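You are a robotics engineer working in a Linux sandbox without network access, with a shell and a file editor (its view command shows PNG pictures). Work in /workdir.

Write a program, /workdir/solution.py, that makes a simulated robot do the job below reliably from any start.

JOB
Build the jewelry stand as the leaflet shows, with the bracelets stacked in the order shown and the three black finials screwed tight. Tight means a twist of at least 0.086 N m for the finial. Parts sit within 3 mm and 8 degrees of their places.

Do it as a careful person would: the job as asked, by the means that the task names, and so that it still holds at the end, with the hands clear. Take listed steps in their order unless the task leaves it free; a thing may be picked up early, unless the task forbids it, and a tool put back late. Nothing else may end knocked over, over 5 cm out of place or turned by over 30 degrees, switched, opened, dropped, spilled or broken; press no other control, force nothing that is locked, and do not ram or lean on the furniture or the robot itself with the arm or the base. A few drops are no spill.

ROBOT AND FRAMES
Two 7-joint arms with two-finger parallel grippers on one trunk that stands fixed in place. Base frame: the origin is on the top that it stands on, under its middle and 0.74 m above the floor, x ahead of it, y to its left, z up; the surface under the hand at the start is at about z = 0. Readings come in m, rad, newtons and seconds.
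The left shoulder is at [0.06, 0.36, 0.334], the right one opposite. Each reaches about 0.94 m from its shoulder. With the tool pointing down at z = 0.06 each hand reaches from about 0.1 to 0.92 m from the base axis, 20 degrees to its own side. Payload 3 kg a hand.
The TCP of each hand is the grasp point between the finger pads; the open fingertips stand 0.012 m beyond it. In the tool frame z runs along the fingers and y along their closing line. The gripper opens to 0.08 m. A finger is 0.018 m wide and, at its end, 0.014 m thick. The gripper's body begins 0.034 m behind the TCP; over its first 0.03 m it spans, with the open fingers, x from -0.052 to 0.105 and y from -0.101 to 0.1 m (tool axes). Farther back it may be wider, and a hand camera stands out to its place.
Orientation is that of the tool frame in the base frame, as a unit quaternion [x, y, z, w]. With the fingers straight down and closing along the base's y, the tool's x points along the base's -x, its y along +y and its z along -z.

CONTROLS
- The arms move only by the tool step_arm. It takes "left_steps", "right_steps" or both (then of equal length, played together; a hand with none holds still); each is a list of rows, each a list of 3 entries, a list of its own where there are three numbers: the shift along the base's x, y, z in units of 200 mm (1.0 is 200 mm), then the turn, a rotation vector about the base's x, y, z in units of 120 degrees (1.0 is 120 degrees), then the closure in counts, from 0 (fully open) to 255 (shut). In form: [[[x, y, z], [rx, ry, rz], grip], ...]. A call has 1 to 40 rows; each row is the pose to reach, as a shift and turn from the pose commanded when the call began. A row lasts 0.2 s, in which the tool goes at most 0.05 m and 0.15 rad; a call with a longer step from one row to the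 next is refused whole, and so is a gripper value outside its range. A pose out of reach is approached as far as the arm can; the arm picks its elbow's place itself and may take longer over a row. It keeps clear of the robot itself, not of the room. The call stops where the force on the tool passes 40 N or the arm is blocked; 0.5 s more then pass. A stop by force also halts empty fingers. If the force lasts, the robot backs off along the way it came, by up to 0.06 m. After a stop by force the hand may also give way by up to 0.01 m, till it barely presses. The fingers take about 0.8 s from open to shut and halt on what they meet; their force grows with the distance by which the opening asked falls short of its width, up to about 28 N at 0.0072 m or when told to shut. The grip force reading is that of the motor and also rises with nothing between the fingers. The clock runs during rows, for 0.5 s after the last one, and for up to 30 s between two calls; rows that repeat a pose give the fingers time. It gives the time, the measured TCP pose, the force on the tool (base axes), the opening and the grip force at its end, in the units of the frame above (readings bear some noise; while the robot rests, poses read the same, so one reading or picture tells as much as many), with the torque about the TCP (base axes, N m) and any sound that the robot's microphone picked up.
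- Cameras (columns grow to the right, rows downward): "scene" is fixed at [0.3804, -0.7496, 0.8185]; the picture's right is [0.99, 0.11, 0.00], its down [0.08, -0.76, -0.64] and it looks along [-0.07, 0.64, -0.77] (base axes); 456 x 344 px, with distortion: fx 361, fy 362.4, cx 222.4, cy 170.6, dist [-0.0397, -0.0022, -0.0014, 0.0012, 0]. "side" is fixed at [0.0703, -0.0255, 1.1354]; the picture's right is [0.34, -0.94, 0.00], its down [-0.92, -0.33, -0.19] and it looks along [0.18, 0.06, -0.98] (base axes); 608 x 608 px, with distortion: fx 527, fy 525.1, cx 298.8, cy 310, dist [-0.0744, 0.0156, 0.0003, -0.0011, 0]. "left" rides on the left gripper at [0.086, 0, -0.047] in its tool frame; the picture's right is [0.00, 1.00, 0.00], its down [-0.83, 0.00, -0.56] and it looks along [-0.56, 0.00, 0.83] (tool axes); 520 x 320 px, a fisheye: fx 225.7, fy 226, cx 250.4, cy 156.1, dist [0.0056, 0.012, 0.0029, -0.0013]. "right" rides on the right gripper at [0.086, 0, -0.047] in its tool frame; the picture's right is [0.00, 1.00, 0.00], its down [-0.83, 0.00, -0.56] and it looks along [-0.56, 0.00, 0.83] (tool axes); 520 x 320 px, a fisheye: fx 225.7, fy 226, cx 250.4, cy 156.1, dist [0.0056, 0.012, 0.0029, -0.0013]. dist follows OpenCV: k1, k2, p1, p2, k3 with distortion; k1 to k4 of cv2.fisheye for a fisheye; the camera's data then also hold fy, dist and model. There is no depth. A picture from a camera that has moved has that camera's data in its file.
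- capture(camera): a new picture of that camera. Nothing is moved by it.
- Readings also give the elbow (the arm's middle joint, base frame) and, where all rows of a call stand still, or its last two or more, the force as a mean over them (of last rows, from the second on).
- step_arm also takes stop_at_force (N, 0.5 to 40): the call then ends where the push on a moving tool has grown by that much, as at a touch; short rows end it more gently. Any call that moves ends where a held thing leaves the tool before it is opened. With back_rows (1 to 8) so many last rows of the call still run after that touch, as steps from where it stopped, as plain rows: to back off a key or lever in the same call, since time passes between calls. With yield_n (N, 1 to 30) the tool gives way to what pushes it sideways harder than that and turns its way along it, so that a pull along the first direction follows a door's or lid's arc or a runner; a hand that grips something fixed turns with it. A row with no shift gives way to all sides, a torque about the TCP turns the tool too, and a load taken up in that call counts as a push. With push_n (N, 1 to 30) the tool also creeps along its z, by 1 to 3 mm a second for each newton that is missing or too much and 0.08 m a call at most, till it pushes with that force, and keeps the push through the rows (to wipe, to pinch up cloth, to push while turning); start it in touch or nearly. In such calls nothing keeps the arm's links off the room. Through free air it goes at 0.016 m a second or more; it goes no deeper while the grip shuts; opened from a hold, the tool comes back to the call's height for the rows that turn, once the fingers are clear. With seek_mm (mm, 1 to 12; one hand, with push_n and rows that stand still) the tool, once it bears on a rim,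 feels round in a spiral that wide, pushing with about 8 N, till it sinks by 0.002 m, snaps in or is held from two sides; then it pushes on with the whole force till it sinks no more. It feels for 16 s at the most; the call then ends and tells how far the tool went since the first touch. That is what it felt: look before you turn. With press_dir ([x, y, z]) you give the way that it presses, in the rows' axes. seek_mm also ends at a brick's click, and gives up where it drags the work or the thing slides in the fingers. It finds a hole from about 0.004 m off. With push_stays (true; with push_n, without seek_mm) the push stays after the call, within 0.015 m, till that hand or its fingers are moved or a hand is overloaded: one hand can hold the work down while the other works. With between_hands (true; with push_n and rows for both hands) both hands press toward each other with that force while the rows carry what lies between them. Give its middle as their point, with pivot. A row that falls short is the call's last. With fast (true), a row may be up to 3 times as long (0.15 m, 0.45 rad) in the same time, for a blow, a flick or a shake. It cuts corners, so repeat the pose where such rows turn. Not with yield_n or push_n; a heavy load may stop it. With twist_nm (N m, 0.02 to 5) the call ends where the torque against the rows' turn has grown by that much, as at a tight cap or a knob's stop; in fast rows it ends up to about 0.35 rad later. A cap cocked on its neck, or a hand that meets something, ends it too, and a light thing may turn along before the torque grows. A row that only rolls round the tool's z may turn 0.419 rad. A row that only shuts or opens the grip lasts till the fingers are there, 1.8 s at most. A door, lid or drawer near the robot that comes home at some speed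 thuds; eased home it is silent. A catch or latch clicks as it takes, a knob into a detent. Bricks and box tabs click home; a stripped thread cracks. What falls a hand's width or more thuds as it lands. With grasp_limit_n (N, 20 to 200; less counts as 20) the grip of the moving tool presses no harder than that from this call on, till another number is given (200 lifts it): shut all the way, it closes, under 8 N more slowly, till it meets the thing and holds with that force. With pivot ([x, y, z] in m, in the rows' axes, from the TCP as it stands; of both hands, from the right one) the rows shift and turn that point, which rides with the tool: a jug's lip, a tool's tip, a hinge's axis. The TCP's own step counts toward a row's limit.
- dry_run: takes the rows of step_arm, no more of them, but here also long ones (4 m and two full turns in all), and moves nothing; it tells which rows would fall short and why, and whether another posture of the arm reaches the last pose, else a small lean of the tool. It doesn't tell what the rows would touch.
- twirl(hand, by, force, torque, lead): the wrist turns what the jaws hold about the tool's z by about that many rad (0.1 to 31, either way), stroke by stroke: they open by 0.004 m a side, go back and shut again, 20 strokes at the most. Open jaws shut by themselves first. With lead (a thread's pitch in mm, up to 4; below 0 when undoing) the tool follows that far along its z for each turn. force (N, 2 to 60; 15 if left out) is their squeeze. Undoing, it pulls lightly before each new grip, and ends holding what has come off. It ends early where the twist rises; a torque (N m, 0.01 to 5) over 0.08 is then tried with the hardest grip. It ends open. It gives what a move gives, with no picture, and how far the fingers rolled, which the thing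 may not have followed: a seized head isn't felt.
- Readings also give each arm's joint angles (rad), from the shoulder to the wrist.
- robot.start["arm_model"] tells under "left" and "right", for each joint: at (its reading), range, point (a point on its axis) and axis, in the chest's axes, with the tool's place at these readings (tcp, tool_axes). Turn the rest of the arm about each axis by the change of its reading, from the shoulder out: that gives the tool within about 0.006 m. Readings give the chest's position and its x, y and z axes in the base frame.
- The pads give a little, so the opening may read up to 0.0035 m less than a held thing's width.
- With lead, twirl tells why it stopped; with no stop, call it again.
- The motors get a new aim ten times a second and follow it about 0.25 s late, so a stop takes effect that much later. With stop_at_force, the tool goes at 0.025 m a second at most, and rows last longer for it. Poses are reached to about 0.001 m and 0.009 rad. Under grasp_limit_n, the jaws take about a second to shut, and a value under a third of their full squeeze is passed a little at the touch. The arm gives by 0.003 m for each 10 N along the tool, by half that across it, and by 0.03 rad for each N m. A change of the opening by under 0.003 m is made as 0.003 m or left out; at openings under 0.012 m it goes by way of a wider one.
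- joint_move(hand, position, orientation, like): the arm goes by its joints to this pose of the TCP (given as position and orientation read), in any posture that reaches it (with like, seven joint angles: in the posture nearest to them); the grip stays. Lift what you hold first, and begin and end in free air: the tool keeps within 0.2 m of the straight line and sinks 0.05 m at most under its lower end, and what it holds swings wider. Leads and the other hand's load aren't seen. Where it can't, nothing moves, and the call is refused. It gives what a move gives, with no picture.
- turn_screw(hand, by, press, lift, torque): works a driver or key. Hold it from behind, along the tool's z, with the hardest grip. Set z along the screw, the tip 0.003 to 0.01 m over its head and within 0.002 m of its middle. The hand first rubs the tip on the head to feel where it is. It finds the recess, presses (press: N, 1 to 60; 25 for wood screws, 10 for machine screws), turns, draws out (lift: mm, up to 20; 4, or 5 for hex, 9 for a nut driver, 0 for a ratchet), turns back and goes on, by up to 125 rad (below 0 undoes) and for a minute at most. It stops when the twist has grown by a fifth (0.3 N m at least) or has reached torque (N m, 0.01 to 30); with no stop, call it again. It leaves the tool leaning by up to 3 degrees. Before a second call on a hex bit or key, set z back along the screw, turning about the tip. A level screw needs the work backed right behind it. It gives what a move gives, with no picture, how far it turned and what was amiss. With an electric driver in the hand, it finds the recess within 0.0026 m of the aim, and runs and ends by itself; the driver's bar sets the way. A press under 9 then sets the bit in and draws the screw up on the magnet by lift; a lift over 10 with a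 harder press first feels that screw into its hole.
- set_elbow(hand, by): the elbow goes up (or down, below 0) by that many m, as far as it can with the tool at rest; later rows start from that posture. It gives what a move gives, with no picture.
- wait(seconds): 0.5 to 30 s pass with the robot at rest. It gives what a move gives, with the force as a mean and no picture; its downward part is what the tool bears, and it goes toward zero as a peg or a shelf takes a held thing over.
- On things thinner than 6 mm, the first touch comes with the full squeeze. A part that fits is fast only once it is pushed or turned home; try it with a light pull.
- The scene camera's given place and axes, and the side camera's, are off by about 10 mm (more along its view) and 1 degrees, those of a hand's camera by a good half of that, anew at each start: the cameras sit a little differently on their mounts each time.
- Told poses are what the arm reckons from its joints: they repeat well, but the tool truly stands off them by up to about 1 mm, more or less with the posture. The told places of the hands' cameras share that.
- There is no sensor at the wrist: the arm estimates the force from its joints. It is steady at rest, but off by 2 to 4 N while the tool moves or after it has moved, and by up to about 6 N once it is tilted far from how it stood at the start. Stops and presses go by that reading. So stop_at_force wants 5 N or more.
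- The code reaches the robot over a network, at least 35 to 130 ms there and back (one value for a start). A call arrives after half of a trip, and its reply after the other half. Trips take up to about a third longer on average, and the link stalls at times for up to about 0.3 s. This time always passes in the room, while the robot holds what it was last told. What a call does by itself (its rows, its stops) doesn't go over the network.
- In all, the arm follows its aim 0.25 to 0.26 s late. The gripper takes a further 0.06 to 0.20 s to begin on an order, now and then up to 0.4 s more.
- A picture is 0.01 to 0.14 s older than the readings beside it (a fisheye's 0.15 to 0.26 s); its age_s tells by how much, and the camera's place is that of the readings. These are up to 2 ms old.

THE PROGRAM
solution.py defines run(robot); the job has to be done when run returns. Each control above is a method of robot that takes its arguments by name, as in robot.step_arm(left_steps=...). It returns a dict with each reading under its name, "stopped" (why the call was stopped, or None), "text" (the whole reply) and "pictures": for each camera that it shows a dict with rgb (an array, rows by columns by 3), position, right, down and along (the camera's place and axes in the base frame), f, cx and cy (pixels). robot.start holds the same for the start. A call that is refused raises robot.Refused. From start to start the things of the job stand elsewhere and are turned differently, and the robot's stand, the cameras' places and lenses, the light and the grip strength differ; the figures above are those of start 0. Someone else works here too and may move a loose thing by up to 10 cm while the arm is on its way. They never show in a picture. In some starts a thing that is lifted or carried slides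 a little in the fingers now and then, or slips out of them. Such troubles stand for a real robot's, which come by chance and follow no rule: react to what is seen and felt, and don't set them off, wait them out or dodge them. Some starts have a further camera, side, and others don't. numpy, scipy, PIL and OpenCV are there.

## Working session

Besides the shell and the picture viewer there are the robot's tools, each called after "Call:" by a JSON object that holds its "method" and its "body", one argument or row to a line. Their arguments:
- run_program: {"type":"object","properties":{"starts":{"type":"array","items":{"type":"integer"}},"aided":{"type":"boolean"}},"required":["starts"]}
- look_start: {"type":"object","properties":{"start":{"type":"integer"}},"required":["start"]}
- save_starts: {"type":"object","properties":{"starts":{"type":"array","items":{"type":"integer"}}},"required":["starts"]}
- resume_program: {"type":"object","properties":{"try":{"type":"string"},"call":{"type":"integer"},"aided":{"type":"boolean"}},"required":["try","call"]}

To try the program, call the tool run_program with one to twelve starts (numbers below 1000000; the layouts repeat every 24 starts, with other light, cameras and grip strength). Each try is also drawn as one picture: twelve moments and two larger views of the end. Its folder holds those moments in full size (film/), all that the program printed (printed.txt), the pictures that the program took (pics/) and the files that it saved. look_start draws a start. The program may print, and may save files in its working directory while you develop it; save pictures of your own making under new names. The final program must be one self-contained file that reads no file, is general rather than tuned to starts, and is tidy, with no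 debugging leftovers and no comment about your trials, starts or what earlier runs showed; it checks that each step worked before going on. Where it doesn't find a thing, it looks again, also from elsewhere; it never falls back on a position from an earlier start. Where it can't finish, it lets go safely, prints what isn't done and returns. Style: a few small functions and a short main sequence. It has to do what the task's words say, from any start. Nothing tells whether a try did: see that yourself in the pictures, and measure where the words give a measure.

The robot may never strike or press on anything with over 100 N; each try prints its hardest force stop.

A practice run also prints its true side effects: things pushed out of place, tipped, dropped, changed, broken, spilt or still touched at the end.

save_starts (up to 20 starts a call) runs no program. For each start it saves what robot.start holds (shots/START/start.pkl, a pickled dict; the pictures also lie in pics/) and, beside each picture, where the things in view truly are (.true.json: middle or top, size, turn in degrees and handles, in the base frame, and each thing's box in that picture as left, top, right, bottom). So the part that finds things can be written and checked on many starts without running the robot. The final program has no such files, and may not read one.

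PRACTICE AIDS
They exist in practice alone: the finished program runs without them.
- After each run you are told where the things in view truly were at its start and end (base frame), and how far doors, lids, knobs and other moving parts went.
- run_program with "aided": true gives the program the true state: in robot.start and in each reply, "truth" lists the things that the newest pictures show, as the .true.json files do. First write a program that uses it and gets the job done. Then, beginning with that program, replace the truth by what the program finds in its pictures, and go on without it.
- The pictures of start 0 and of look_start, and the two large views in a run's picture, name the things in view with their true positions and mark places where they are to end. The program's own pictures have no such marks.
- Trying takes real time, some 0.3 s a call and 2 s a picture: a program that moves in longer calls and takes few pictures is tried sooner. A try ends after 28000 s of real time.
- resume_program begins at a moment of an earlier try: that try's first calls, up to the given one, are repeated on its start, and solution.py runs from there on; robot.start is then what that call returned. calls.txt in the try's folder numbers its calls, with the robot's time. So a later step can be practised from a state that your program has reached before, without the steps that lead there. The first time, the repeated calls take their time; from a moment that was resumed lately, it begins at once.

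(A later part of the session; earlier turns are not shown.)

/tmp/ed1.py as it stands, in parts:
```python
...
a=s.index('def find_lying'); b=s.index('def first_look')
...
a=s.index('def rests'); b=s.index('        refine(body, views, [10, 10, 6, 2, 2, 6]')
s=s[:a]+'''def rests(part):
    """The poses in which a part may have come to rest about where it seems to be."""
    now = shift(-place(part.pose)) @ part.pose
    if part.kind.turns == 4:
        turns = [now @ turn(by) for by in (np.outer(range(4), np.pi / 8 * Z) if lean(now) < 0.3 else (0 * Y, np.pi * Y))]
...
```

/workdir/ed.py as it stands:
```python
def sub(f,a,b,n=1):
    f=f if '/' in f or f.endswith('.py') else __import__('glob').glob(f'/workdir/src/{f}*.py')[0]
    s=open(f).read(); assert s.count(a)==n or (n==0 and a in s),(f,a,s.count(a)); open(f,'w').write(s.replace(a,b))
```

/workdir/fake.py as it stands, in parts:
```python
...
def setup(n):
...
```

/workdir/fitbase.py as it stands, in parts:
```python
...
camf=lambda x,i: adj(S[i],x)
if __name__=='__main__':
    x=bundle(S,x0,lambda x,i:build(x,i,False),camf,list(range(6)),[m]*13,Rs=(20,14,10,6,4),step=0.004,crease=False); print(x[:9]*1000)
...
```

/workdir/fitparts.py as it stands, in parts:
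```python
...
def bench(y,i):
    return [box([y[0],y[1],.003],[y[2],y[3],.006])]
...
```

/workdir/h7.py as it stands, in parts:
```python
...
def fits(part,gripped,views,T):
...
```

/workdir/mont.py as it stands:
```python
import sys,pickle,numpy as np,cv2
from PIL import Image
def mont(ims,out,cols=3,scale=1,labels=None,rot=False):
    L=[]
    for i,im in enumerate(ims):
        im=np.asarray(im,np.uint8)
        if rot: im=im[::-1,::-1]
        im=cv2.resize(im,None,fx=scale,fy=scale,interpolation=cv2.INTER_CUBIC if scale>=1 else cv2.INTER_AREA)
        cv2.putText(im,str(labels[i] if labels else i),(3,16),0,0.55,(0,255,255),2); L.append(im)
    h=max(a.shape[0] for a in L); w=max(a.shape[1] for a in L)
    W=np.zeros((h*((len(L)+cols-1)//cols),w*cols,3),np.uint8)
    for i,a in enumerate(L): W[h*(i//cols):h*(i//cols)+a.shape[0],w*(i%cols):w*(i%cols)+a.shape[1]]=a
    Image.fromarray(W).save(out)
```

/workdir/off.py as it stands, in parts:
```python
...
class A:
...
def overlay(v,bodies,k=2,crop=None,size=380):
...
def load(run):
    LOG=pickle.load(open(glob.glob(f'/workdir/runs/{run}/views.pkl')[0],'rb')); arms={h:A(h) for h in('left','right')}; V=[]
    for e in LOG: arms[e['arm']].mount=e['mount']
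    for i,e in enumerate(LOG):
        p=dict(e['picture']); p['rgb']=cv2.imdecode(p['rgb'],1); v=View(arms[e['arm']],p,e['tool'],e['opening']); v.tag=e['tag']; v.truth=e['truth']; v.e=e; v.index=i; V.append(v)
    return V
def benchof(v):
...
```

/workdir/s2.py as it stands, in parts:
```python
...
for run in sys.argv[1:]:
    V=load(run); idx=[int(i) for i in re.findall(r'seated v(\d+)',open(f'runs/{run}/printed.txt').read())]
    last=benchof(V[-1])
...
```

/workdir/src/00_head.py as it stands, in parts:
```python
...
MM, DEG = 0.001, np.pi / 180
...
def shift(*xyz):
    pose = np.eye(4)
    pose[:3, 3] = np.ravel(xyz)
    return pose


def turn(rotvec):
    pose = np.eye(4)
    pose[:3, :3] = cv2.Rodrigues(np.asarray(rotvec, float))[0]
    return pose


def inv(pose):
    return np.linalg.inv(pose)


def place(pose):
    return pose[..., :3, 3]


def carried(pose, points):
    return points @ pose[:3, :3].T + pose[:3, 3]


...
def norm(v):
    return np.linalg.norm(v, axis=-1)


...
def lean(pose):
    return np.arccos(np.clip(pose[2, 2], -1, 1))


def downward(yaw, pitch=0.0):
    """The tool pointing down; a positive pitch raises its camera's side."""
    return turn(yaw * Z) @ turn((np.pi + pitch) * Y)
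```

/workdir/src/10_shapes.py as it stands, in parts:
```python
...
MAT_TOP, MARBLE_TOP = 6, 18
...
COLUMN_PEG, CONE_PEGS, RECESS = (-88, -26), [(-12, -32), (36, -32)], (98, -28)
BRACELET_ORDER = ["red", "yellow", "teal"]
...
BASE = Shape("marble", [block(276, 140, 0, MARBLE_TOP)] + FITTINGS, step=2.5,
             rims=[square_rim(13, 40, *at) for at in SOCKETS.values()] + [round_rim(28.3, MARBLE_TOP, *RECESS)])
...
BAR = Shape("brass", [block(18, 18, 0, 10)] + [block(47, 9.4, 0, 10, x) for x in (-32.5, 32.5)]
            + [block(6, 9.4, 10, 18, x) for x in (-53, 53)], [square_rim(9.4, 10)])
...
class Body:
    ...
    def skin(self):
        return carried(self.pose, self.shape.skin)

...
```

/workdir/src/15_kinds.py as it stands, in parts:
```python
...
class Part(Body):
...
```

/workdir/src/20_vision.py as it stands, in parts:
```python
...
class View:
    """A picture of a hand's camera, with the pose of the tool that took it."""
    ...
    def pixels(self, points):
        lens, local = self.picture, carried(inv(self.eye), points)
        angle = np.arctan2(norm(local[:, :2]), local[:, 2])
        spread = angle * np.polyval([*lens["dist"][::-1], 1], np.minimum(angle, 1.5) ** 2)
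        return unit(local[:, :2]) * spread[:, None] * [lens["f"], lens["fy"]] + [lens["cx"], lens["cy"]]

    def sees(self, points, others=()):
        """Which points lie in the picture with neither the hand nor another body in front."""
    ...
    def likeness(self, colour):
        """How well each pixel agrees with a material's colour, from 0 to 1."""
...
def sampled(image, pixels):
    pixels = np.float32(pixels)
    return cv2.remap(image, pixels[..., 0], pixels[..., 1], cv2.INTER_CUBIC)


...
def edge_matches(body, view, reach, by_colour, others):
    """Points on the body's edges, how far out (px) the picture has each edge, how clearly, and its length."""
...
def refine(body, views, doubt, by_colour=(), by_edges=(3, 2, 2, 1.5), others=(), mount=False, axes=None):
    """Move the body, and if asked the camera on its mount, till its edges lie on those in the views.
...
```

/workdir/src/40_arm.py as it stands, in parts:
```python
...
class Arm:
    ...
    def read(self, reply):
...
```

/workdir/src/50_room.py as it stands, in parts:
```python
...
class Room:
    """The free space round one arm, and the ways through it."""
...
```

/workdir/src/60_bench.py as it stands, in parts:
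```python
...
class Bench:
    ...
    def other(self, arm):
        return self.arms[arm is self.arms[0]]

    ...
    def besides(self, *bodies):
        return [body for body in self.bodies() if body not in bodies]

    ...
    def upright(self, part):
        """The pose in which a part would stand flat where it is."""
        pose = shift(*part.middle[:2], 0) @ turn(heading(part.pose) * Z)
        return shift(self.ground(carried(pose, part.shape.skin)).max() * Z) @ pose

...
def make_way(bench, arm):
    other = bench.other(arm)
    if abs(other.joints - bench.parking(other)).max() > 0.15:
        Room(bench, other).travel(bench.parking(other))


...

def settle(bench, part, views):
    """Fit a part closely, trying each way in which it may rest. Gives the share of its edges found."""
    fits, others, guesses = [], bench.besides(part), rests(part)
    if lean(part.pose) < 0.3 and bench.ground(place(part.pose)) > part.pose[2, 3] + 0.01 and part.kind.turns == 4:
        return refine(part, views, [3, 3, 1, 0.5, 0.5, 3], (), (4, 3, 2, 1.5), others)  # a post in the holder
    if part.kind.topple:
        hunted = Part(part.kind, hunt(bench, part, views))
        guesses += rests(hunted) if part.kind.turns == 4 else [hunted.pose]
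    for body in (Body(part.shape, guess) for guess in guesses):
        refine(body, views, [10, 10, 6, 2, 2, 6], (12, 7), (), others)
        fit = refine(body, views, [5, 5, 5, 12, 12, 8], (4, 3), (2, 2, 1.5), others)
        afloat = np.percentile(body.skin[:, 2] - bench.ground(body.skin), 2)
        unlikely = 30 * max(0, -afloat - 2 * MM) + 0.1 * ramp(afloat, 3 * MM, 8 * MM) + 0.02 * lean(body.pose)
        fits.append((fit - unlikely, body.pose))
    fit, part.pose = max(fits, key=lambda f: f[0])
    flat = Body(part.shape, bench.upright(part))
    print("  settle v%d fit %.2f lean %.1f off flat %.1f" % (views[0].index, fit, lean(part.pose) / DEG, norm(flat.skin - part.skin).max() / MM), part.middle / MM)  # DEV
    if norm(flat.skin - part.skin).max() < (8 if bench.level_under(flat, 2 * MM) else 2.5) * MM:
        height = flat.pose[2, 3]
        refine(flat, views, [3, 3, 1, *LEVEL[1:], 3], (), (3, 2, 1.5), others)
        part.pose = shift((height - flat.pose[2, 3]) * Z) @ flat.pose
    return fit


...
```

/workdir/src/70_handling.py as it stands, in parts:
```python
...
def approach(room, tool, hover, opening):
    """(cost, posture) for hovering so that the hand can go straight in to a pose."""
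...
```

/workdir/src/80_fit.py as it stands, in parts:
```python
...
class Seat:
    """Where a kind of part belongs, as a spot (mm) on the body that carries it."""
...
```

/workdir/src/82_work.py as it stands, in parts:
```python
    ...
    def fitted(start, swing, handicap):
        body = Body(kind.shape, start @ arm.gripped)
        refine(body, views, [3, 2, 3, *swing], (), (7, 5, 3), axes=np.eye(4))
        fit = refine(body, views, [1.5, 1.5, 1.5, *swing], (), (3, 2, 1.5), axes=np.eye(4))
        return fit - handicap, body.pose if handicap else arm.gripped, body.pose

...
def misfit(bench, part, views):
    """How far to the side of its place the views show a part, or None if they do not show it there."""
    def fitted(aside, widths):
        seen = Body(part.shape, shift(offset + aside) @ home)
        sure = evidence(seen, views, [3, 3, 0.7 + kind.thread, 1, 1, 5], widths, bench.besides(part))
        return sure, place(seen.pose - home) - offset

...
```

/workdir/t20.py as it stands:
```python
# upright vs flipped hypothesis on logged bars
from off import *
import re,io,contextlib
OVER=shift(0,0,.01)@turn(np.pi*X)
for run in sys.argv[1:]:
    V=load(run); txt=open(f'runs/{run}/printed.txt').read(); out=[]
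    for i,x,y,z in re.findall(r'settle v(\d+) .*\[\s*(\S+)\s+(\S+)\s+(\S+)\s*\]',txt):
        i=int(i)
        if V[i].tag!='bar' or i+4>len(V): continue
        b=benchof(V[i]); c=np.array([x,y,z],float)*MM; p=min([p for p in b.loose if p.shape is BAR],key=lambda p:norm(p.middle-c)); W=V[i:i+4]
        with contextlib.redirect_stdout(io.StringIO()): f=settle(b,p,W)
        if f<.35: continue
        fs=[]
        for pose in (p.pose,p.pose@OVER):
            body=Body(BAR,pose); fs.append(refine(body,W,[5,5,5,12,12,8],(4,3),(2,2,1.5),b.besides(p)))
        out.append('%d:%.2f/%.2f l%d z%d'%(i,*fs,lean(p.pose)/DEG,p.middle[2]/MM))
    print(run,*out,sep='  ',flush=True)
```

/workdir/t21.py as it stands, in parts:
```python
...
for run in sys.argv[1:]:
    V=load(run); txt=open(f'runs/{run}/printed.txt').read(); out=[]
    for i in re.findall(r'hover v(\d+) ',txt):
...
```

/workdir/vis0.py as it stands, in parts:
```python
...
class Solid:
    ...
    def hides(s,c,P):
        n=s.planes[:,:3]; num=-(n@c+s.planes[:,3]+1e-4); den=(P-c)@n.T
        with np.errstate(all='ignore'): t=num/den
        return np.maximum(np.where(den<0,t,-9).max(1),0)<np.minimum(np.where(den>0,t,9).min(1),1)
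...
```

```bash
cd /workdir && grep TRUE runs/043_start44/printed.txt | tail -1; python t20.py 043_start44; cat > _t.py <<'E'
from off import *
OVER=shift(0,0,.01)@turn(np.pi*X)
V=load('043_start44'); b=benchof(V[61]); p=min([p for p in b.loose if p.shape is BAR],key=lambda p:norm(p.middle-[.268,.376,.02])); settle(b,p,V[61:65])
ims=[overlay(V[i],[],5,p,330) for i in (61,62,63,64)]
held=[cv2.resize(np.uint8(V[i].picture['rgb'])[40:260,140:360],(330,330),interpolation=cv2.INTER_CUBIC) for i in (66,38,45,52)]
cv2.imwrite('v/flip.png',np.vstack([np.hstack(ims),np.hstack(held)])[...,::-1]); print(V[66].e['hold'].round(3),V[66].opening)
E
python _t.py
```

```text
TRUE [0.269, 0.376, 0.015] -139.0 180
043_start44  19:0.62/0.58 l8 z22  26:0.56/0.48 l90 z18  33:0.72/0.56 l0 z14  40:0.70/0.63 l5 z12  47:0.54/0.46 l88 z24  54:0.68/0.61 l26 z17  61:0.56/0.57 l0 z22
  settle v61 fit 0.52 lean 7.3 off flat 1.7 [268.7 376.   23. ]
[[-0.9 -0.1  0.4 -0. ]
 [ 0.  -1.  -0.2  0. ]
 [ 0.4 -0.1  0.9  0. ]
 [ 0.   0.   0.   1. ]] 0.0092
```

View /workdir/v/flip.png

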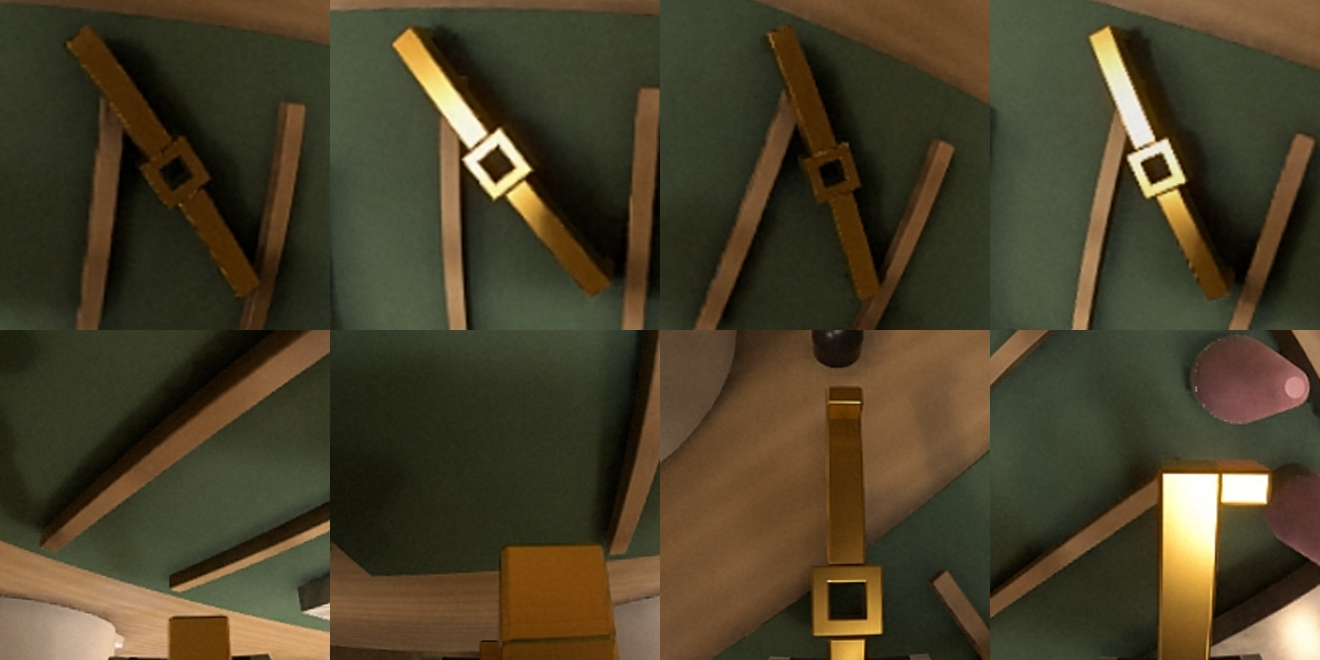

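```bash
cd /workdir && cat > t22.py <<'E'
# knob tests on logged bars
from off import *
import re,io,contextlib
OVER=shift(0,0,.01)@turn(np.pi*X); C={}
def samples(run):
    f=f'/tmp/bars_{run}.pkl'
    if os.path.exists(f): return pickle.load(open(f,'rb'))
    V=load(run); txt=open(f'runs/{run}/printed.txt').read(); out=[]
    for i,x,y,z in re.findall(r'settle v(\d+) .*\[\s*(\S+)\s+(\S+)\s+(\S+)\s*\]',txt):
        i=int(i)
        if V[i].tag!='bar' or i+4>len(V): continue
        b=benchof(V[i]); c=np.array([x,y,z],float)*MM; p=min([p for p in b.loose if p.shape is BAR],key=lambda p:norm(p.middle-c)); W=V[i:i+4]
        with contextlib.redirect_stdout(io.StringIO()): ff=settle(b,p,W)
        if ff>.35: out.append((i,p.pose,[(w.arm.mount,w.picture,w.tool,w.opening) for w in W]))
    pickle.dump(out,open(f,'wb')); return out
import os
def knob_edges(pose,W):
    s=[]
    for w in W:
        pts,_,gap,clear,_=edge_matches(Body(BAR,pose),w,2,False,[]); z=carried(inv(pose),pts)[:,2]
        s+=list((clear*np.exp(-.5*(gap/.9)**2))[z>.013])
    return np.mean(s or [0])
def knob_colour(pose,W):
    K=carried(pose,BAR.skin[BAR.skin[:,2]>.012]); other=Body(BAR,pose@OVER); s=[]
    for w in W:
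        eye=place(w.eye); m=w.sees(K)&~other.hides(eye,eye+(K-eye)*1.3)
        s+=list(sampled(w.likeness('brass'),w.pixels(K)[None])[0][m])
    return np.mean(s or [0])
if __name__=='__main__':
  for run in sys.argv[1:]:
    out=[]
    for i,pose,ws in samples(run):
        W=[]
        for m,p,t,o in ws: a=A('left'); a.mount=m; W.append(View(a,p,t,o))
        out.append('%d l%d e%02.0f/%02.0f c%02.0f/%02.0f'%(i,lean(pose)/DEG,*[100*f(q,W) for f in(knob_edges,knob_colour) for q in (pose,pose@OVER)]))
    print(run[4:],*out,sep=' | ',flush=True)
E
(python t22.py 043_start44 042_start20 027_start60 027_start61 027_start67 027_start68 026_start27 025_start47 024_start32 024_start35 > /tmp/a.txt 2>&1 & python t22.py 042_start14 027_start69 027_start70 027_start71 026_start29 026_start31 026_start33 026_start34 024_start37 024_start38 > /tmp/b.txt 2>&1; wait); cat /tmp/a.txt /tmp/b.txt
```

```text
start44 | 19 l8 e68/51 c63/81 | 26 l90 e64/25 c71/03 | 33 l0 e77/20 c59/04 | 40 l5 e74/42 c57/16 | 47 l88 e69/22 c40/02 | 54 l26 e71/27 c75/13 | 61 l0 e30/44 c22/41
start20 | 18 l11 e57/66 c61/77 | 25 l0 e71/16 c60/25 | 32 l0 e70/21 c70/28 | 39 l0 e71/14 c56/-0 | 44 l0 e69/25 c49/00 | 51 l0 e75/20 c78/04
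start60 | 93 l0 e75/29 c74/17 | 102 l0 e72/29 c55/13 | 111 l18 e70/51 c50/32 | 118 l0 e70/32 c57/16
start61 | 93 l8 e68/25 c90/01 | 100 l0 e63/41 c30/11 | 109 l0 e66/19 c58/10 | 118 l34 e80/31 c52/04 | 125 l0 e69/27 c38/02
start67 | 93 l0 e70/32 c62/19 | 102 l0 e69/37 c69/20 | 111 l0 e68/30 c66/05 | 118 l0 e66/34 c48/01
start68 | 88 l0 e63/19 c52/20 | 97 l0 e66/17 c69/14 | 106 l12 e49/33 c46/24 | 113 l0 e62/43 c47/02
start27 | 97 l0 e69/30 c54/12 | 106 l3 e72/37 c69/19 | 113 l0 e64/33 c42/09 | 122 l0 e77/33 c52/04 | 129 l0 e75/36 c48/00
start47
start32 | 98 l0 e71/17 c68/34 | 107 l0 e67/18 c76/08 | 116 l4 e78/34 c43/13 | 123 l0 e71/32 c38/02
start35 | 116 l9 e76/46 c60/16 | 123 l0 e66/32 c41/00 | 132 l0 e72/26 c61/06 | 141 l0 e73/27 c67/22 | 148 l0 e71/30 c71/20
start14 | 18 l7 e62/32 c45/48 | 25 l0 e72/35 c75/00 | 32 l0 e69/43 c80/11 | 39 l0 e65/35 c82/05 | 46 l0 e76/42 c73/02 | 53 l0 e66/20 c88/17 | 60 l0 e62/37 c83/05 | 67 l0 e72/30 c76/01
start69 | 88 l21 e74/27 c68/15 | 100 l0 e67/40 c56/01 | 109 l10 e67/19 c60/03 | 116 l0 e66/28 c47/03 | 125 l0 e73/31 c61/05
start70 | 106 l0 e71/22 c75/12 | 115 l0 e66/18 c58/21 | 124 l0 e73/15 c63/00
start71 | 93 l5 e78/30 c53/01 | 100 l0 e80/17 c53/00 | 109 l0 e65/28 c68/19 | 118 l11 e50/55 c47/44 | 125 l0 e70/39 c47/13
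start29 | 95 l6 e67/29 c61/19 | 102 l0 e72/27 c43/-0 | 111 l2 e69/47 c46/19 | 118 l0 e66/25 c67/14 | 125 l0 e74/33 c52/00 | 134 l0 e70/21 c64/29
start31 | 93 l0 e72/28 c68/12 | 102 l99 e29/45 c08/68 | 113 l92 e61/15 c85/05 | 120 l0 e64/41 c64/15 | 127 l0 e75/35 c57/01 | 136 l91 e60/08 c64/01 | 141 l0 e64/18 c43/01
start33 | 93 l0 e72/22 c58/14 | 102 l0 e75/39 c57/12 | 111 l0 e64/26 c58/01 | 118 l0 e74/31 c58/11
start34 | 98 l0 e58/31 c61/34 | 107 l4 e67/50 c72/47 | 114 l0 e70/35 c41/01 | 123 l0 e63/26 c57/05 | 130 l0 e67/18 c57/01
start37 | 88 l9 e73/13 c85/00 | 95 l0 e62/26 c57/-0 | 104 l12 e54/45 c48/14 | 111 l0 e70/20 c60/01 | 120 l33 e69/21 c59/02 | 131 l24 e75/29 c62/03 | 138 l0 e61/23 c46/05
start38 | 88 l9 e76/28 c67/18 | 95 l0 e69/36 c44/02 | 104 l0 e66/32 c59/30 | 113 l11 e76/41 c70/35 | 120 l0 e70/30 c40/12
```

```bash
cd /workdir && cat > _e.py <<'E'
from ed import sub
sub('60','''def settle(bench, part, views):''','''def knobs_shown(pose, views):
    """How clearly the views show the knobs at the ends of a bar. They alone tell its top from its underside."""
    shown = []
    for view in views:
        points, _, gaps, clarity, _ = edge_matches(Body(BAR, pose), view, 2, False, ())
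        shown += list((clarity * np.exp(-0.6 * gaps ** 2))[carried(inv(pose), points)[:, 2] > 0.013])
    return np.mean(shown or [0])


def settle(bench, part, views):''')
sub('60','''    flat = Body(part.shape, bench.upright(part))
''','''    over = part.pose @ shift(0.01 * Z) @ turn(np.pi * X)
    if part.shape is BAR and knobs_shown(part.pose, views) < 0.3 + 0.4 * knobs_shown(over, views):
        print("  turned over %.2f %.2f" % (knobs_shown(part.pose, views), knobs_shown(over, views)))  # DEV
        part.pose = over
    flat = Body(part.shape, bench.upright(part))
''')
E
python _e.py; cat > t23.py <<'E'
# bracelet misfit: joint vs per-view registration
from off import *
import re,io,contextlib
UNITS=np.array([MM]*3+[DEG]*3); tr=lambda f:''
def aligned(bench, views, doubt):
    out=[]; fits=[]
    for view in views:
        base = Body(BASE, bench.base.pose)
        fits.append(refine(base, [view], doubt, (), (6, 4, 3, 2, 1.5), bench.besides(bench.base)))
        out.append(View(view.arm, view.picture, bench.base.pose @ inv(base.pose) @ view.tool, view.opening)); out[-1].index=view.index; out[-1].maps=view.maps
    return out,fits
for run in sys.argv[1:]:
    V=load(run); txt=open(f'runs/{run}/printed.txt').read(); idx=[int(i) for i in re.findall(r'seated v(\d+) ',txt)]; print('==',run)
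    for i in idx:
        if i+4>len(V) or any(0<j-i<4 for j in idx) or V[i].opening<.07 or norm(place(V[i].tool-V[i+1].tool))<.08 or V[i].arm is not V[i+3].arm or V[i+1].opening<.07: continue
        b=benchof(V[i]); W=V[i:i+4]; B=[p for p in b.fitted if p.kind.play]
        if not B: continue
        p=min(B,key=lambda p:sum(norm(np.cross(p.middle-(place(w.eye)+place(u.eye))/2,w.eye[:3,2])) for w,u in (W[:2],W[2:])))
        if norm(np.cross(p.middle-(place(W[0].eye)+place(W[1].eye))/2,W[0].eye[:3,2]))>.01: continue
        lv=BRACELET_ORDER.index(p.kind.name.split()[0]); p.seat=Seat(p.kind,b.base,(*COLUMN_PEG,MARBLE_TOP+16*lv)); o='%d %s %s'%(i,W[0].arm.name[0],p.kind.name[0])
        for ws in (W,aligned(b,W,[2,2,2,.7,.7,.7])[0]):
            s=io.StringIO()
            with contextlib.redirect_stdout(s): misfit(b,p,ws)
            o+='  | %s %s %s'%(*re.findall(r'(?:fit|sure) (\S+)',s.getvalue()),re.findall(r'\[.*?\]',s.getvalue())[1])
        print(o,flush=True)
    m=re.findall(r'truly, at the end.*',txt)
E
(python t23.py 027_start71 027_start60 027_start61 > /tmp/a.txt 2>&1 & python t23.py 027_start67 027_start68 027_start69 027_start70 > /tmp/b.txt 2>&1; wait); cat /tmp/a.txt /tmp/b.txt
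```

```text
== 027_start71
== 027_start60
== 027_start61
== 027_start67
== 027_start68
== 027_start69
== 027_start70
```

```bash
cd /workdir && grep -n "seated" runs/027_start71/printed.txt | cut -c1-80 | tr '\n' ';'; grep -l "does not show in the middle\|fitted .* bracelet" runs/*/printed.txt | tr '\n' ' '; for r in 028_start66 029_start17 030_start17 030_start18 030_start6 030_start9 032_start55 035_start78; do echo $r $(grep -c seated runs/$r/printed.txt) $(tail -3 runs/$r/printed.txt | grep real); done
```

```text
14:  seated v24 sure 0.59 [ 0.69 -0.43  0.29  0.67  0.36 -0.83] ;24:  seated v31 sure 0.63 [ 0.15 -0.68  0.47  0.67  0.52 -0.16] ;34:  seated v38 sure 0.52 [ 0.03 -0.01  0.61 -0.53  0.22  0.53] ;44:  seated v45 sure 0.55 [ 0.46  0.07  0.81  0.23 -0.19 -0.1 ] ;61:  seated v57 sure 0.43 [-0.7   1.4   0.36  0.18 -0.16  0.55] ;71:  seated v64 sure 0.39 [ 0.25 -0.79  0.38 -0.02 -0.14  0.12] ;81:  seated v71 sure 0.33 [ 0.06  0.06  0.5   0.39 -0.25 -0.16] ;90:  seated v78 sure 0.25 [ 0.64 -0.21 -0.28 -0.43 -0.09  0.21] ;99:  seated v85 sure 0.25 [-0.05  0.45  0.02  0.19  0.16 -0.39] ;112:  seated v92 sure 0.27 [-0.69  0.53 -0.03  0.11  0.45 -1.01] ;125:  seated v108 sure 0.24 [-0.14  0.59 -0.11 -0.07  0.64  0.46] ;134:  seated v117 sure 0.15 [ 0.84 -1.11  0.09 -0.17 -0.03 -0.26] ;147:  seated v133 sure 0.24 [-0.42  0.7   0.12  0.02  0.02  0.2 ] ;runs/030_start18/printed.txt runs/030_start9/printed.txt runs/034_start73/printed.txt runs/034_start82/printed.txt runs/039_start85/printed.txt runs/039_start91/printed.txt runs/039_start93/printed.txt runs/039_start95/printed.txt 028_start66 0 real 273 s cpu 3 s views 4
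029_start17 13 real 2437 s cpu 117 s views 167
030_start17 13 real 456 s cpu 71 s views 79
030_start18 16 real 540 s cpu 88 s views 96
030_start6 15 real 529 s cpu 92 s views 88
030_start9 15 real 511 s cpu 83 s views 88
032_start55 3 real 1163 s cpu 202 s views 152
035_start78 2 real 577 s cpu 279 s views 54
```

```bash
cd /workdir && (python t23.py 030_start17 030_start18 > /tmp/a.txt 2>&1 & python t23.py 030_start6 030_start9 > /tmp/b.txt 2>&1; wait); cat /tmp/a.txt /tmp/b.txt
```

```text
== 030_start17
== 030_start18
Traceback (most recent call last):
  File "/workdir/t23.py", line 23, in <module>
    with contextlib.redirect_stdout(s): misfit(b,p,ws)
                                        ~~~~~~^^^^^^^^
  File "<string>", line 1916, in misfit
NameError: name 'tr' is not defined. Did you mean: 'str'?
== 030_start6
Traceback (most recent call last):
  File "/workdir/t23.py", line 23, in <module>
    with contextlib.redirect_stdout(s): misfit(b,p,ws)
                                        ~~~~~~^^^^^^^^
  File "<string>", line 1916, in misfit
NameError: name 'tr' is not defined. Did you mean: 'str'?
```

```bash
cd /workdir && sed -i "s/^UNITS=.*/import off; off.tr=lambda f:''/" t23.py; (python t23.py 030_start17 030_start18 > /tmp/a.txt 2>&1 & python t23.py 030_start6 030_start9 > /tmp/b.txt 2>&1; wait); cat /tmp/a.txt /tmp/b.txt
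```

```text
== 030_start17
== 030_start18
57 l r  | 0.79 0.33 [-0.5 -1.6  0.3]  | 0.81 0.35 [-0.5 -1.8  0.1]
77 r y  | 0.67 0.28 [-0.9  0.4  0.2]  | 0.78 0.40 [-0.6  0.1  0.2]
== 030_start6
71 r y  | 0.73 0.52 [-0.6  0.3  0.9]  | 0.79 0.46 [0.  0.3 0.6]
== 030_start9
75 r y  | 0.50 0.42 [-0.2 -0.5  0. ]  | 0.76 0.57 [-0.6 -0.7  0.3]
```

```bash
cd /workdir && cat > t24.py <<'E'
# from which sides can a fitted bracelet be pushed?
from fake import *
def beside(home,angle,way,tilt,side=0):
    return (shift(place(home) + 0.011 * Z) @ turn(angle * Z) @ shift((38.4 + 7) * MM * X) @ downward(np.pi * (way < 0), way*tilt) @ shift(-0.009 * way, 0, -0.012))
for n in map(int,sys.argv[1:]):
  r,b=setup(n)
  for a in b.arms: make_way(b,a)
  def show(p,tag):
    rooms=[Room(b,a,p,parked=True) for a in b.arms]; o=''
    for ang in np.arange(-16,16)*.2:
        def ok(opts): return any(approach(rm,T,shift(.045*Z)@T,.014)[1] is not None for rm in rooms for w,t in opts for T in [beside(p.pose,ang,w,t*DEG)])
        o+='#' if ok([(1,12),(-1,12),(1,22),(-1,22),(-1,29)]) else '+' if ok([(1,33),(1,44),(1,5),(-1,5)]) else 'i' if ok([(w,t) for w in(1,-1) for t in (-3,-12,-20)]) else '.'
    print(n,tag,p.kind.name[0],o,flush=True)
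  for seat in (s for step in instructions(b) for s in step):
    k=seat.kind; ps=[p for p in b.loose if p.kind is k]; p=ps[0] if ps else Part(k,seat.home)
    p.pose=seat.home; b.loose=[q for q in b.loose if q is not p]; b.fitted.append(p)
    if k.play: show(p,'fresh')
  for p in b.fitted:
    if p.kind.play: show(p,'end  ')
E
python t24.py 23 19 > /tmp/a.txt & python t24.py 13 21 > /tmp/b.txt; wait; cat /tmp/a.txt /tmp/b.txt
```

```text
23 fresh r ###................#############
23 fresh y #####+..+..###+++++#############
23 fresh t ######+###+#####################
23 end   r ###....................+########
23 end   y #####..................+########
23 end   t ######................+++#######
19 fresh r ###................#############
19 fresh y #####+..+..###+++++#############
19 fresh t ######+###+#####################
19 end   r ###....................+########
19 end   y #####................+.+########
19 end   t ######................+++#######
13 fresh r ###................#############
13 fresh y #####+..+..###+++++#############
13 fresh t ######+###+#####################
13 end   r ###....................+########
13 end   y #####.................++########
13 end   t ######................+++#######
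21 fresh r +#................##########++++
21 fresh y +####..+..####++++##########++++
21 fresh t +####+###+##################++++
21 end   r +#....................++...#++++
21 end   y +###.................+++..i#++++
21 end   t +####................+++####++++
```

```bash
cd /workdir && ls && wc -l src/*.py && cat build.sh && diff -r good039 src | head -150
```

```text
__pycache__
_e.py
_t.py
all3.sh
br.py
build.sh
cam.py
cap.py
dev.py
dims.py
dl.py
dr.sh
e1.py
e10.py
e11.py
e12.py
e2.py
e3.py
e4.py
e5.py
e6.py
e7.py
e8.py
e9.py
ed.py
ed1.py
explib.py
f1.py
f2.py
f3.py
fake.py
fin.py
fitbase.py
fitbase2.py
fithand.py
fitparts.py
good021
good027
good029
good031
good034
good036
good039
h1.py
h2.py
h3.py
h4.py
h5.py
h6.py
h7.py
lay.py
lf.py
mont.py
off.py
p.sh
pics
pk.py
res.py
rf.py
rs.py
runs
s1.py
s2.py
s3.py
s4.py
s5.py
sc.py
shots
sl.py
solution.py
src
st.py
start0
t.py
t1.py
t10.py
t11.py
t12.py
t13.py
t14.py
t15.py
t16.py
t17.py
t18.py
t19.py
t2.py
t20.py
t21.py
t22.py
t23.py
t24.py
t3.py
t4.py
t5.py
t6.py
t7.py
t8.py
t9.py
tab.py
tab.txt
tab2.py
tk.py
v
v.py
vis0.py
xbase.npy
xleft.npy
    95 src/00_head.py
   150 src/10_shapes.py
    49 src/15_kinds.py
   197 src/20_vision.py
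    77 src/30_kin.py
    98 src/40_arm.py
   199 src/50_room.py
   389 src/60_bench.py
   371 src/70_handling.py
    36 src/80_fit.py
   420 src/82_work.py
    32 src/90_main.py
  2113 total
#!/bin/bash
# build.sh dev.py eX.py: dev build ; build.sh (no args): final build without the # DEV lines
cd /workdir
if [ $# = 0 ]; then cat src/[0-9]*.py | grep -v '# DEV$' > solution.py; else cat src/[0-9]*.py $@ > solution.py; fi
python3 -m py_compile solution.py && wc -l solution.py
diff -r good039/30_kin.py src/30_kin.py
4a5
> STRETCHED = 0.78  # the elbow's angle under which the arm is nearly straight
24a26
>         self.low[3] = STRETCHED
diff -r good039/60_bench.py src/60_bench.py
331a332,340
> def knobs_shown(pose, views):
>     """How clearly the views show the knobs at the ends of a bar. They alone tell its top from its underside."""
>     shown = []
>     for view in views:
>         points, _, gaps, clarity, _ = edge_matches(Body(BAR, pose), view, 2, False, ())
>         shown += list((clarity * np.exp(-0.6 * gaps ** 2))[carried(inv(pose), points)[:, 2] > 0.013])
>     return np.mean(shown or [0])
> 
> 
346a356,359
>     over = part.pose @ shift(0.01 * Z) @ turn(np.pi * X)
>     if part.shape is BAR and knobs_shown(part.pose, views) < 0.3 + 0.4 * knobs_shown(over, views):
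>         print("  turned over %.2f %.2f" % (knobs_shown(part.pose, views), knobs_shown(over, views)))  # DEV
>         part.pose = over
diff -r good039/70_handling.py src/70_handling.py
165c165
< def plan_seat(room, kind, hold, seat):
---
> def plan_seat(room, kind, hold, seat, leeway=0.0):
167c167
<     hold = hold @ shift(-np.clip(kind.grip * MM - inv(hold)[2, 3], 0, 4 * MM) * Z)
---
>     hold = hold @ shift(-(np.clip(kind.grip * MM - inv(hold)[2, 3], 0, 4 * MM) + leeway) * Z)
diff -r good039/82_work.py src/82_work.py
150c150
<     plan = plan_seat(room, seat.kind, arm.hold, seat)[1]
---
>     plan = plan_seat(room, seat.kind, arm.hold, seat)[1] or plan_seat(room, seat.kind, arm.hold, seat, MM)[1]
```

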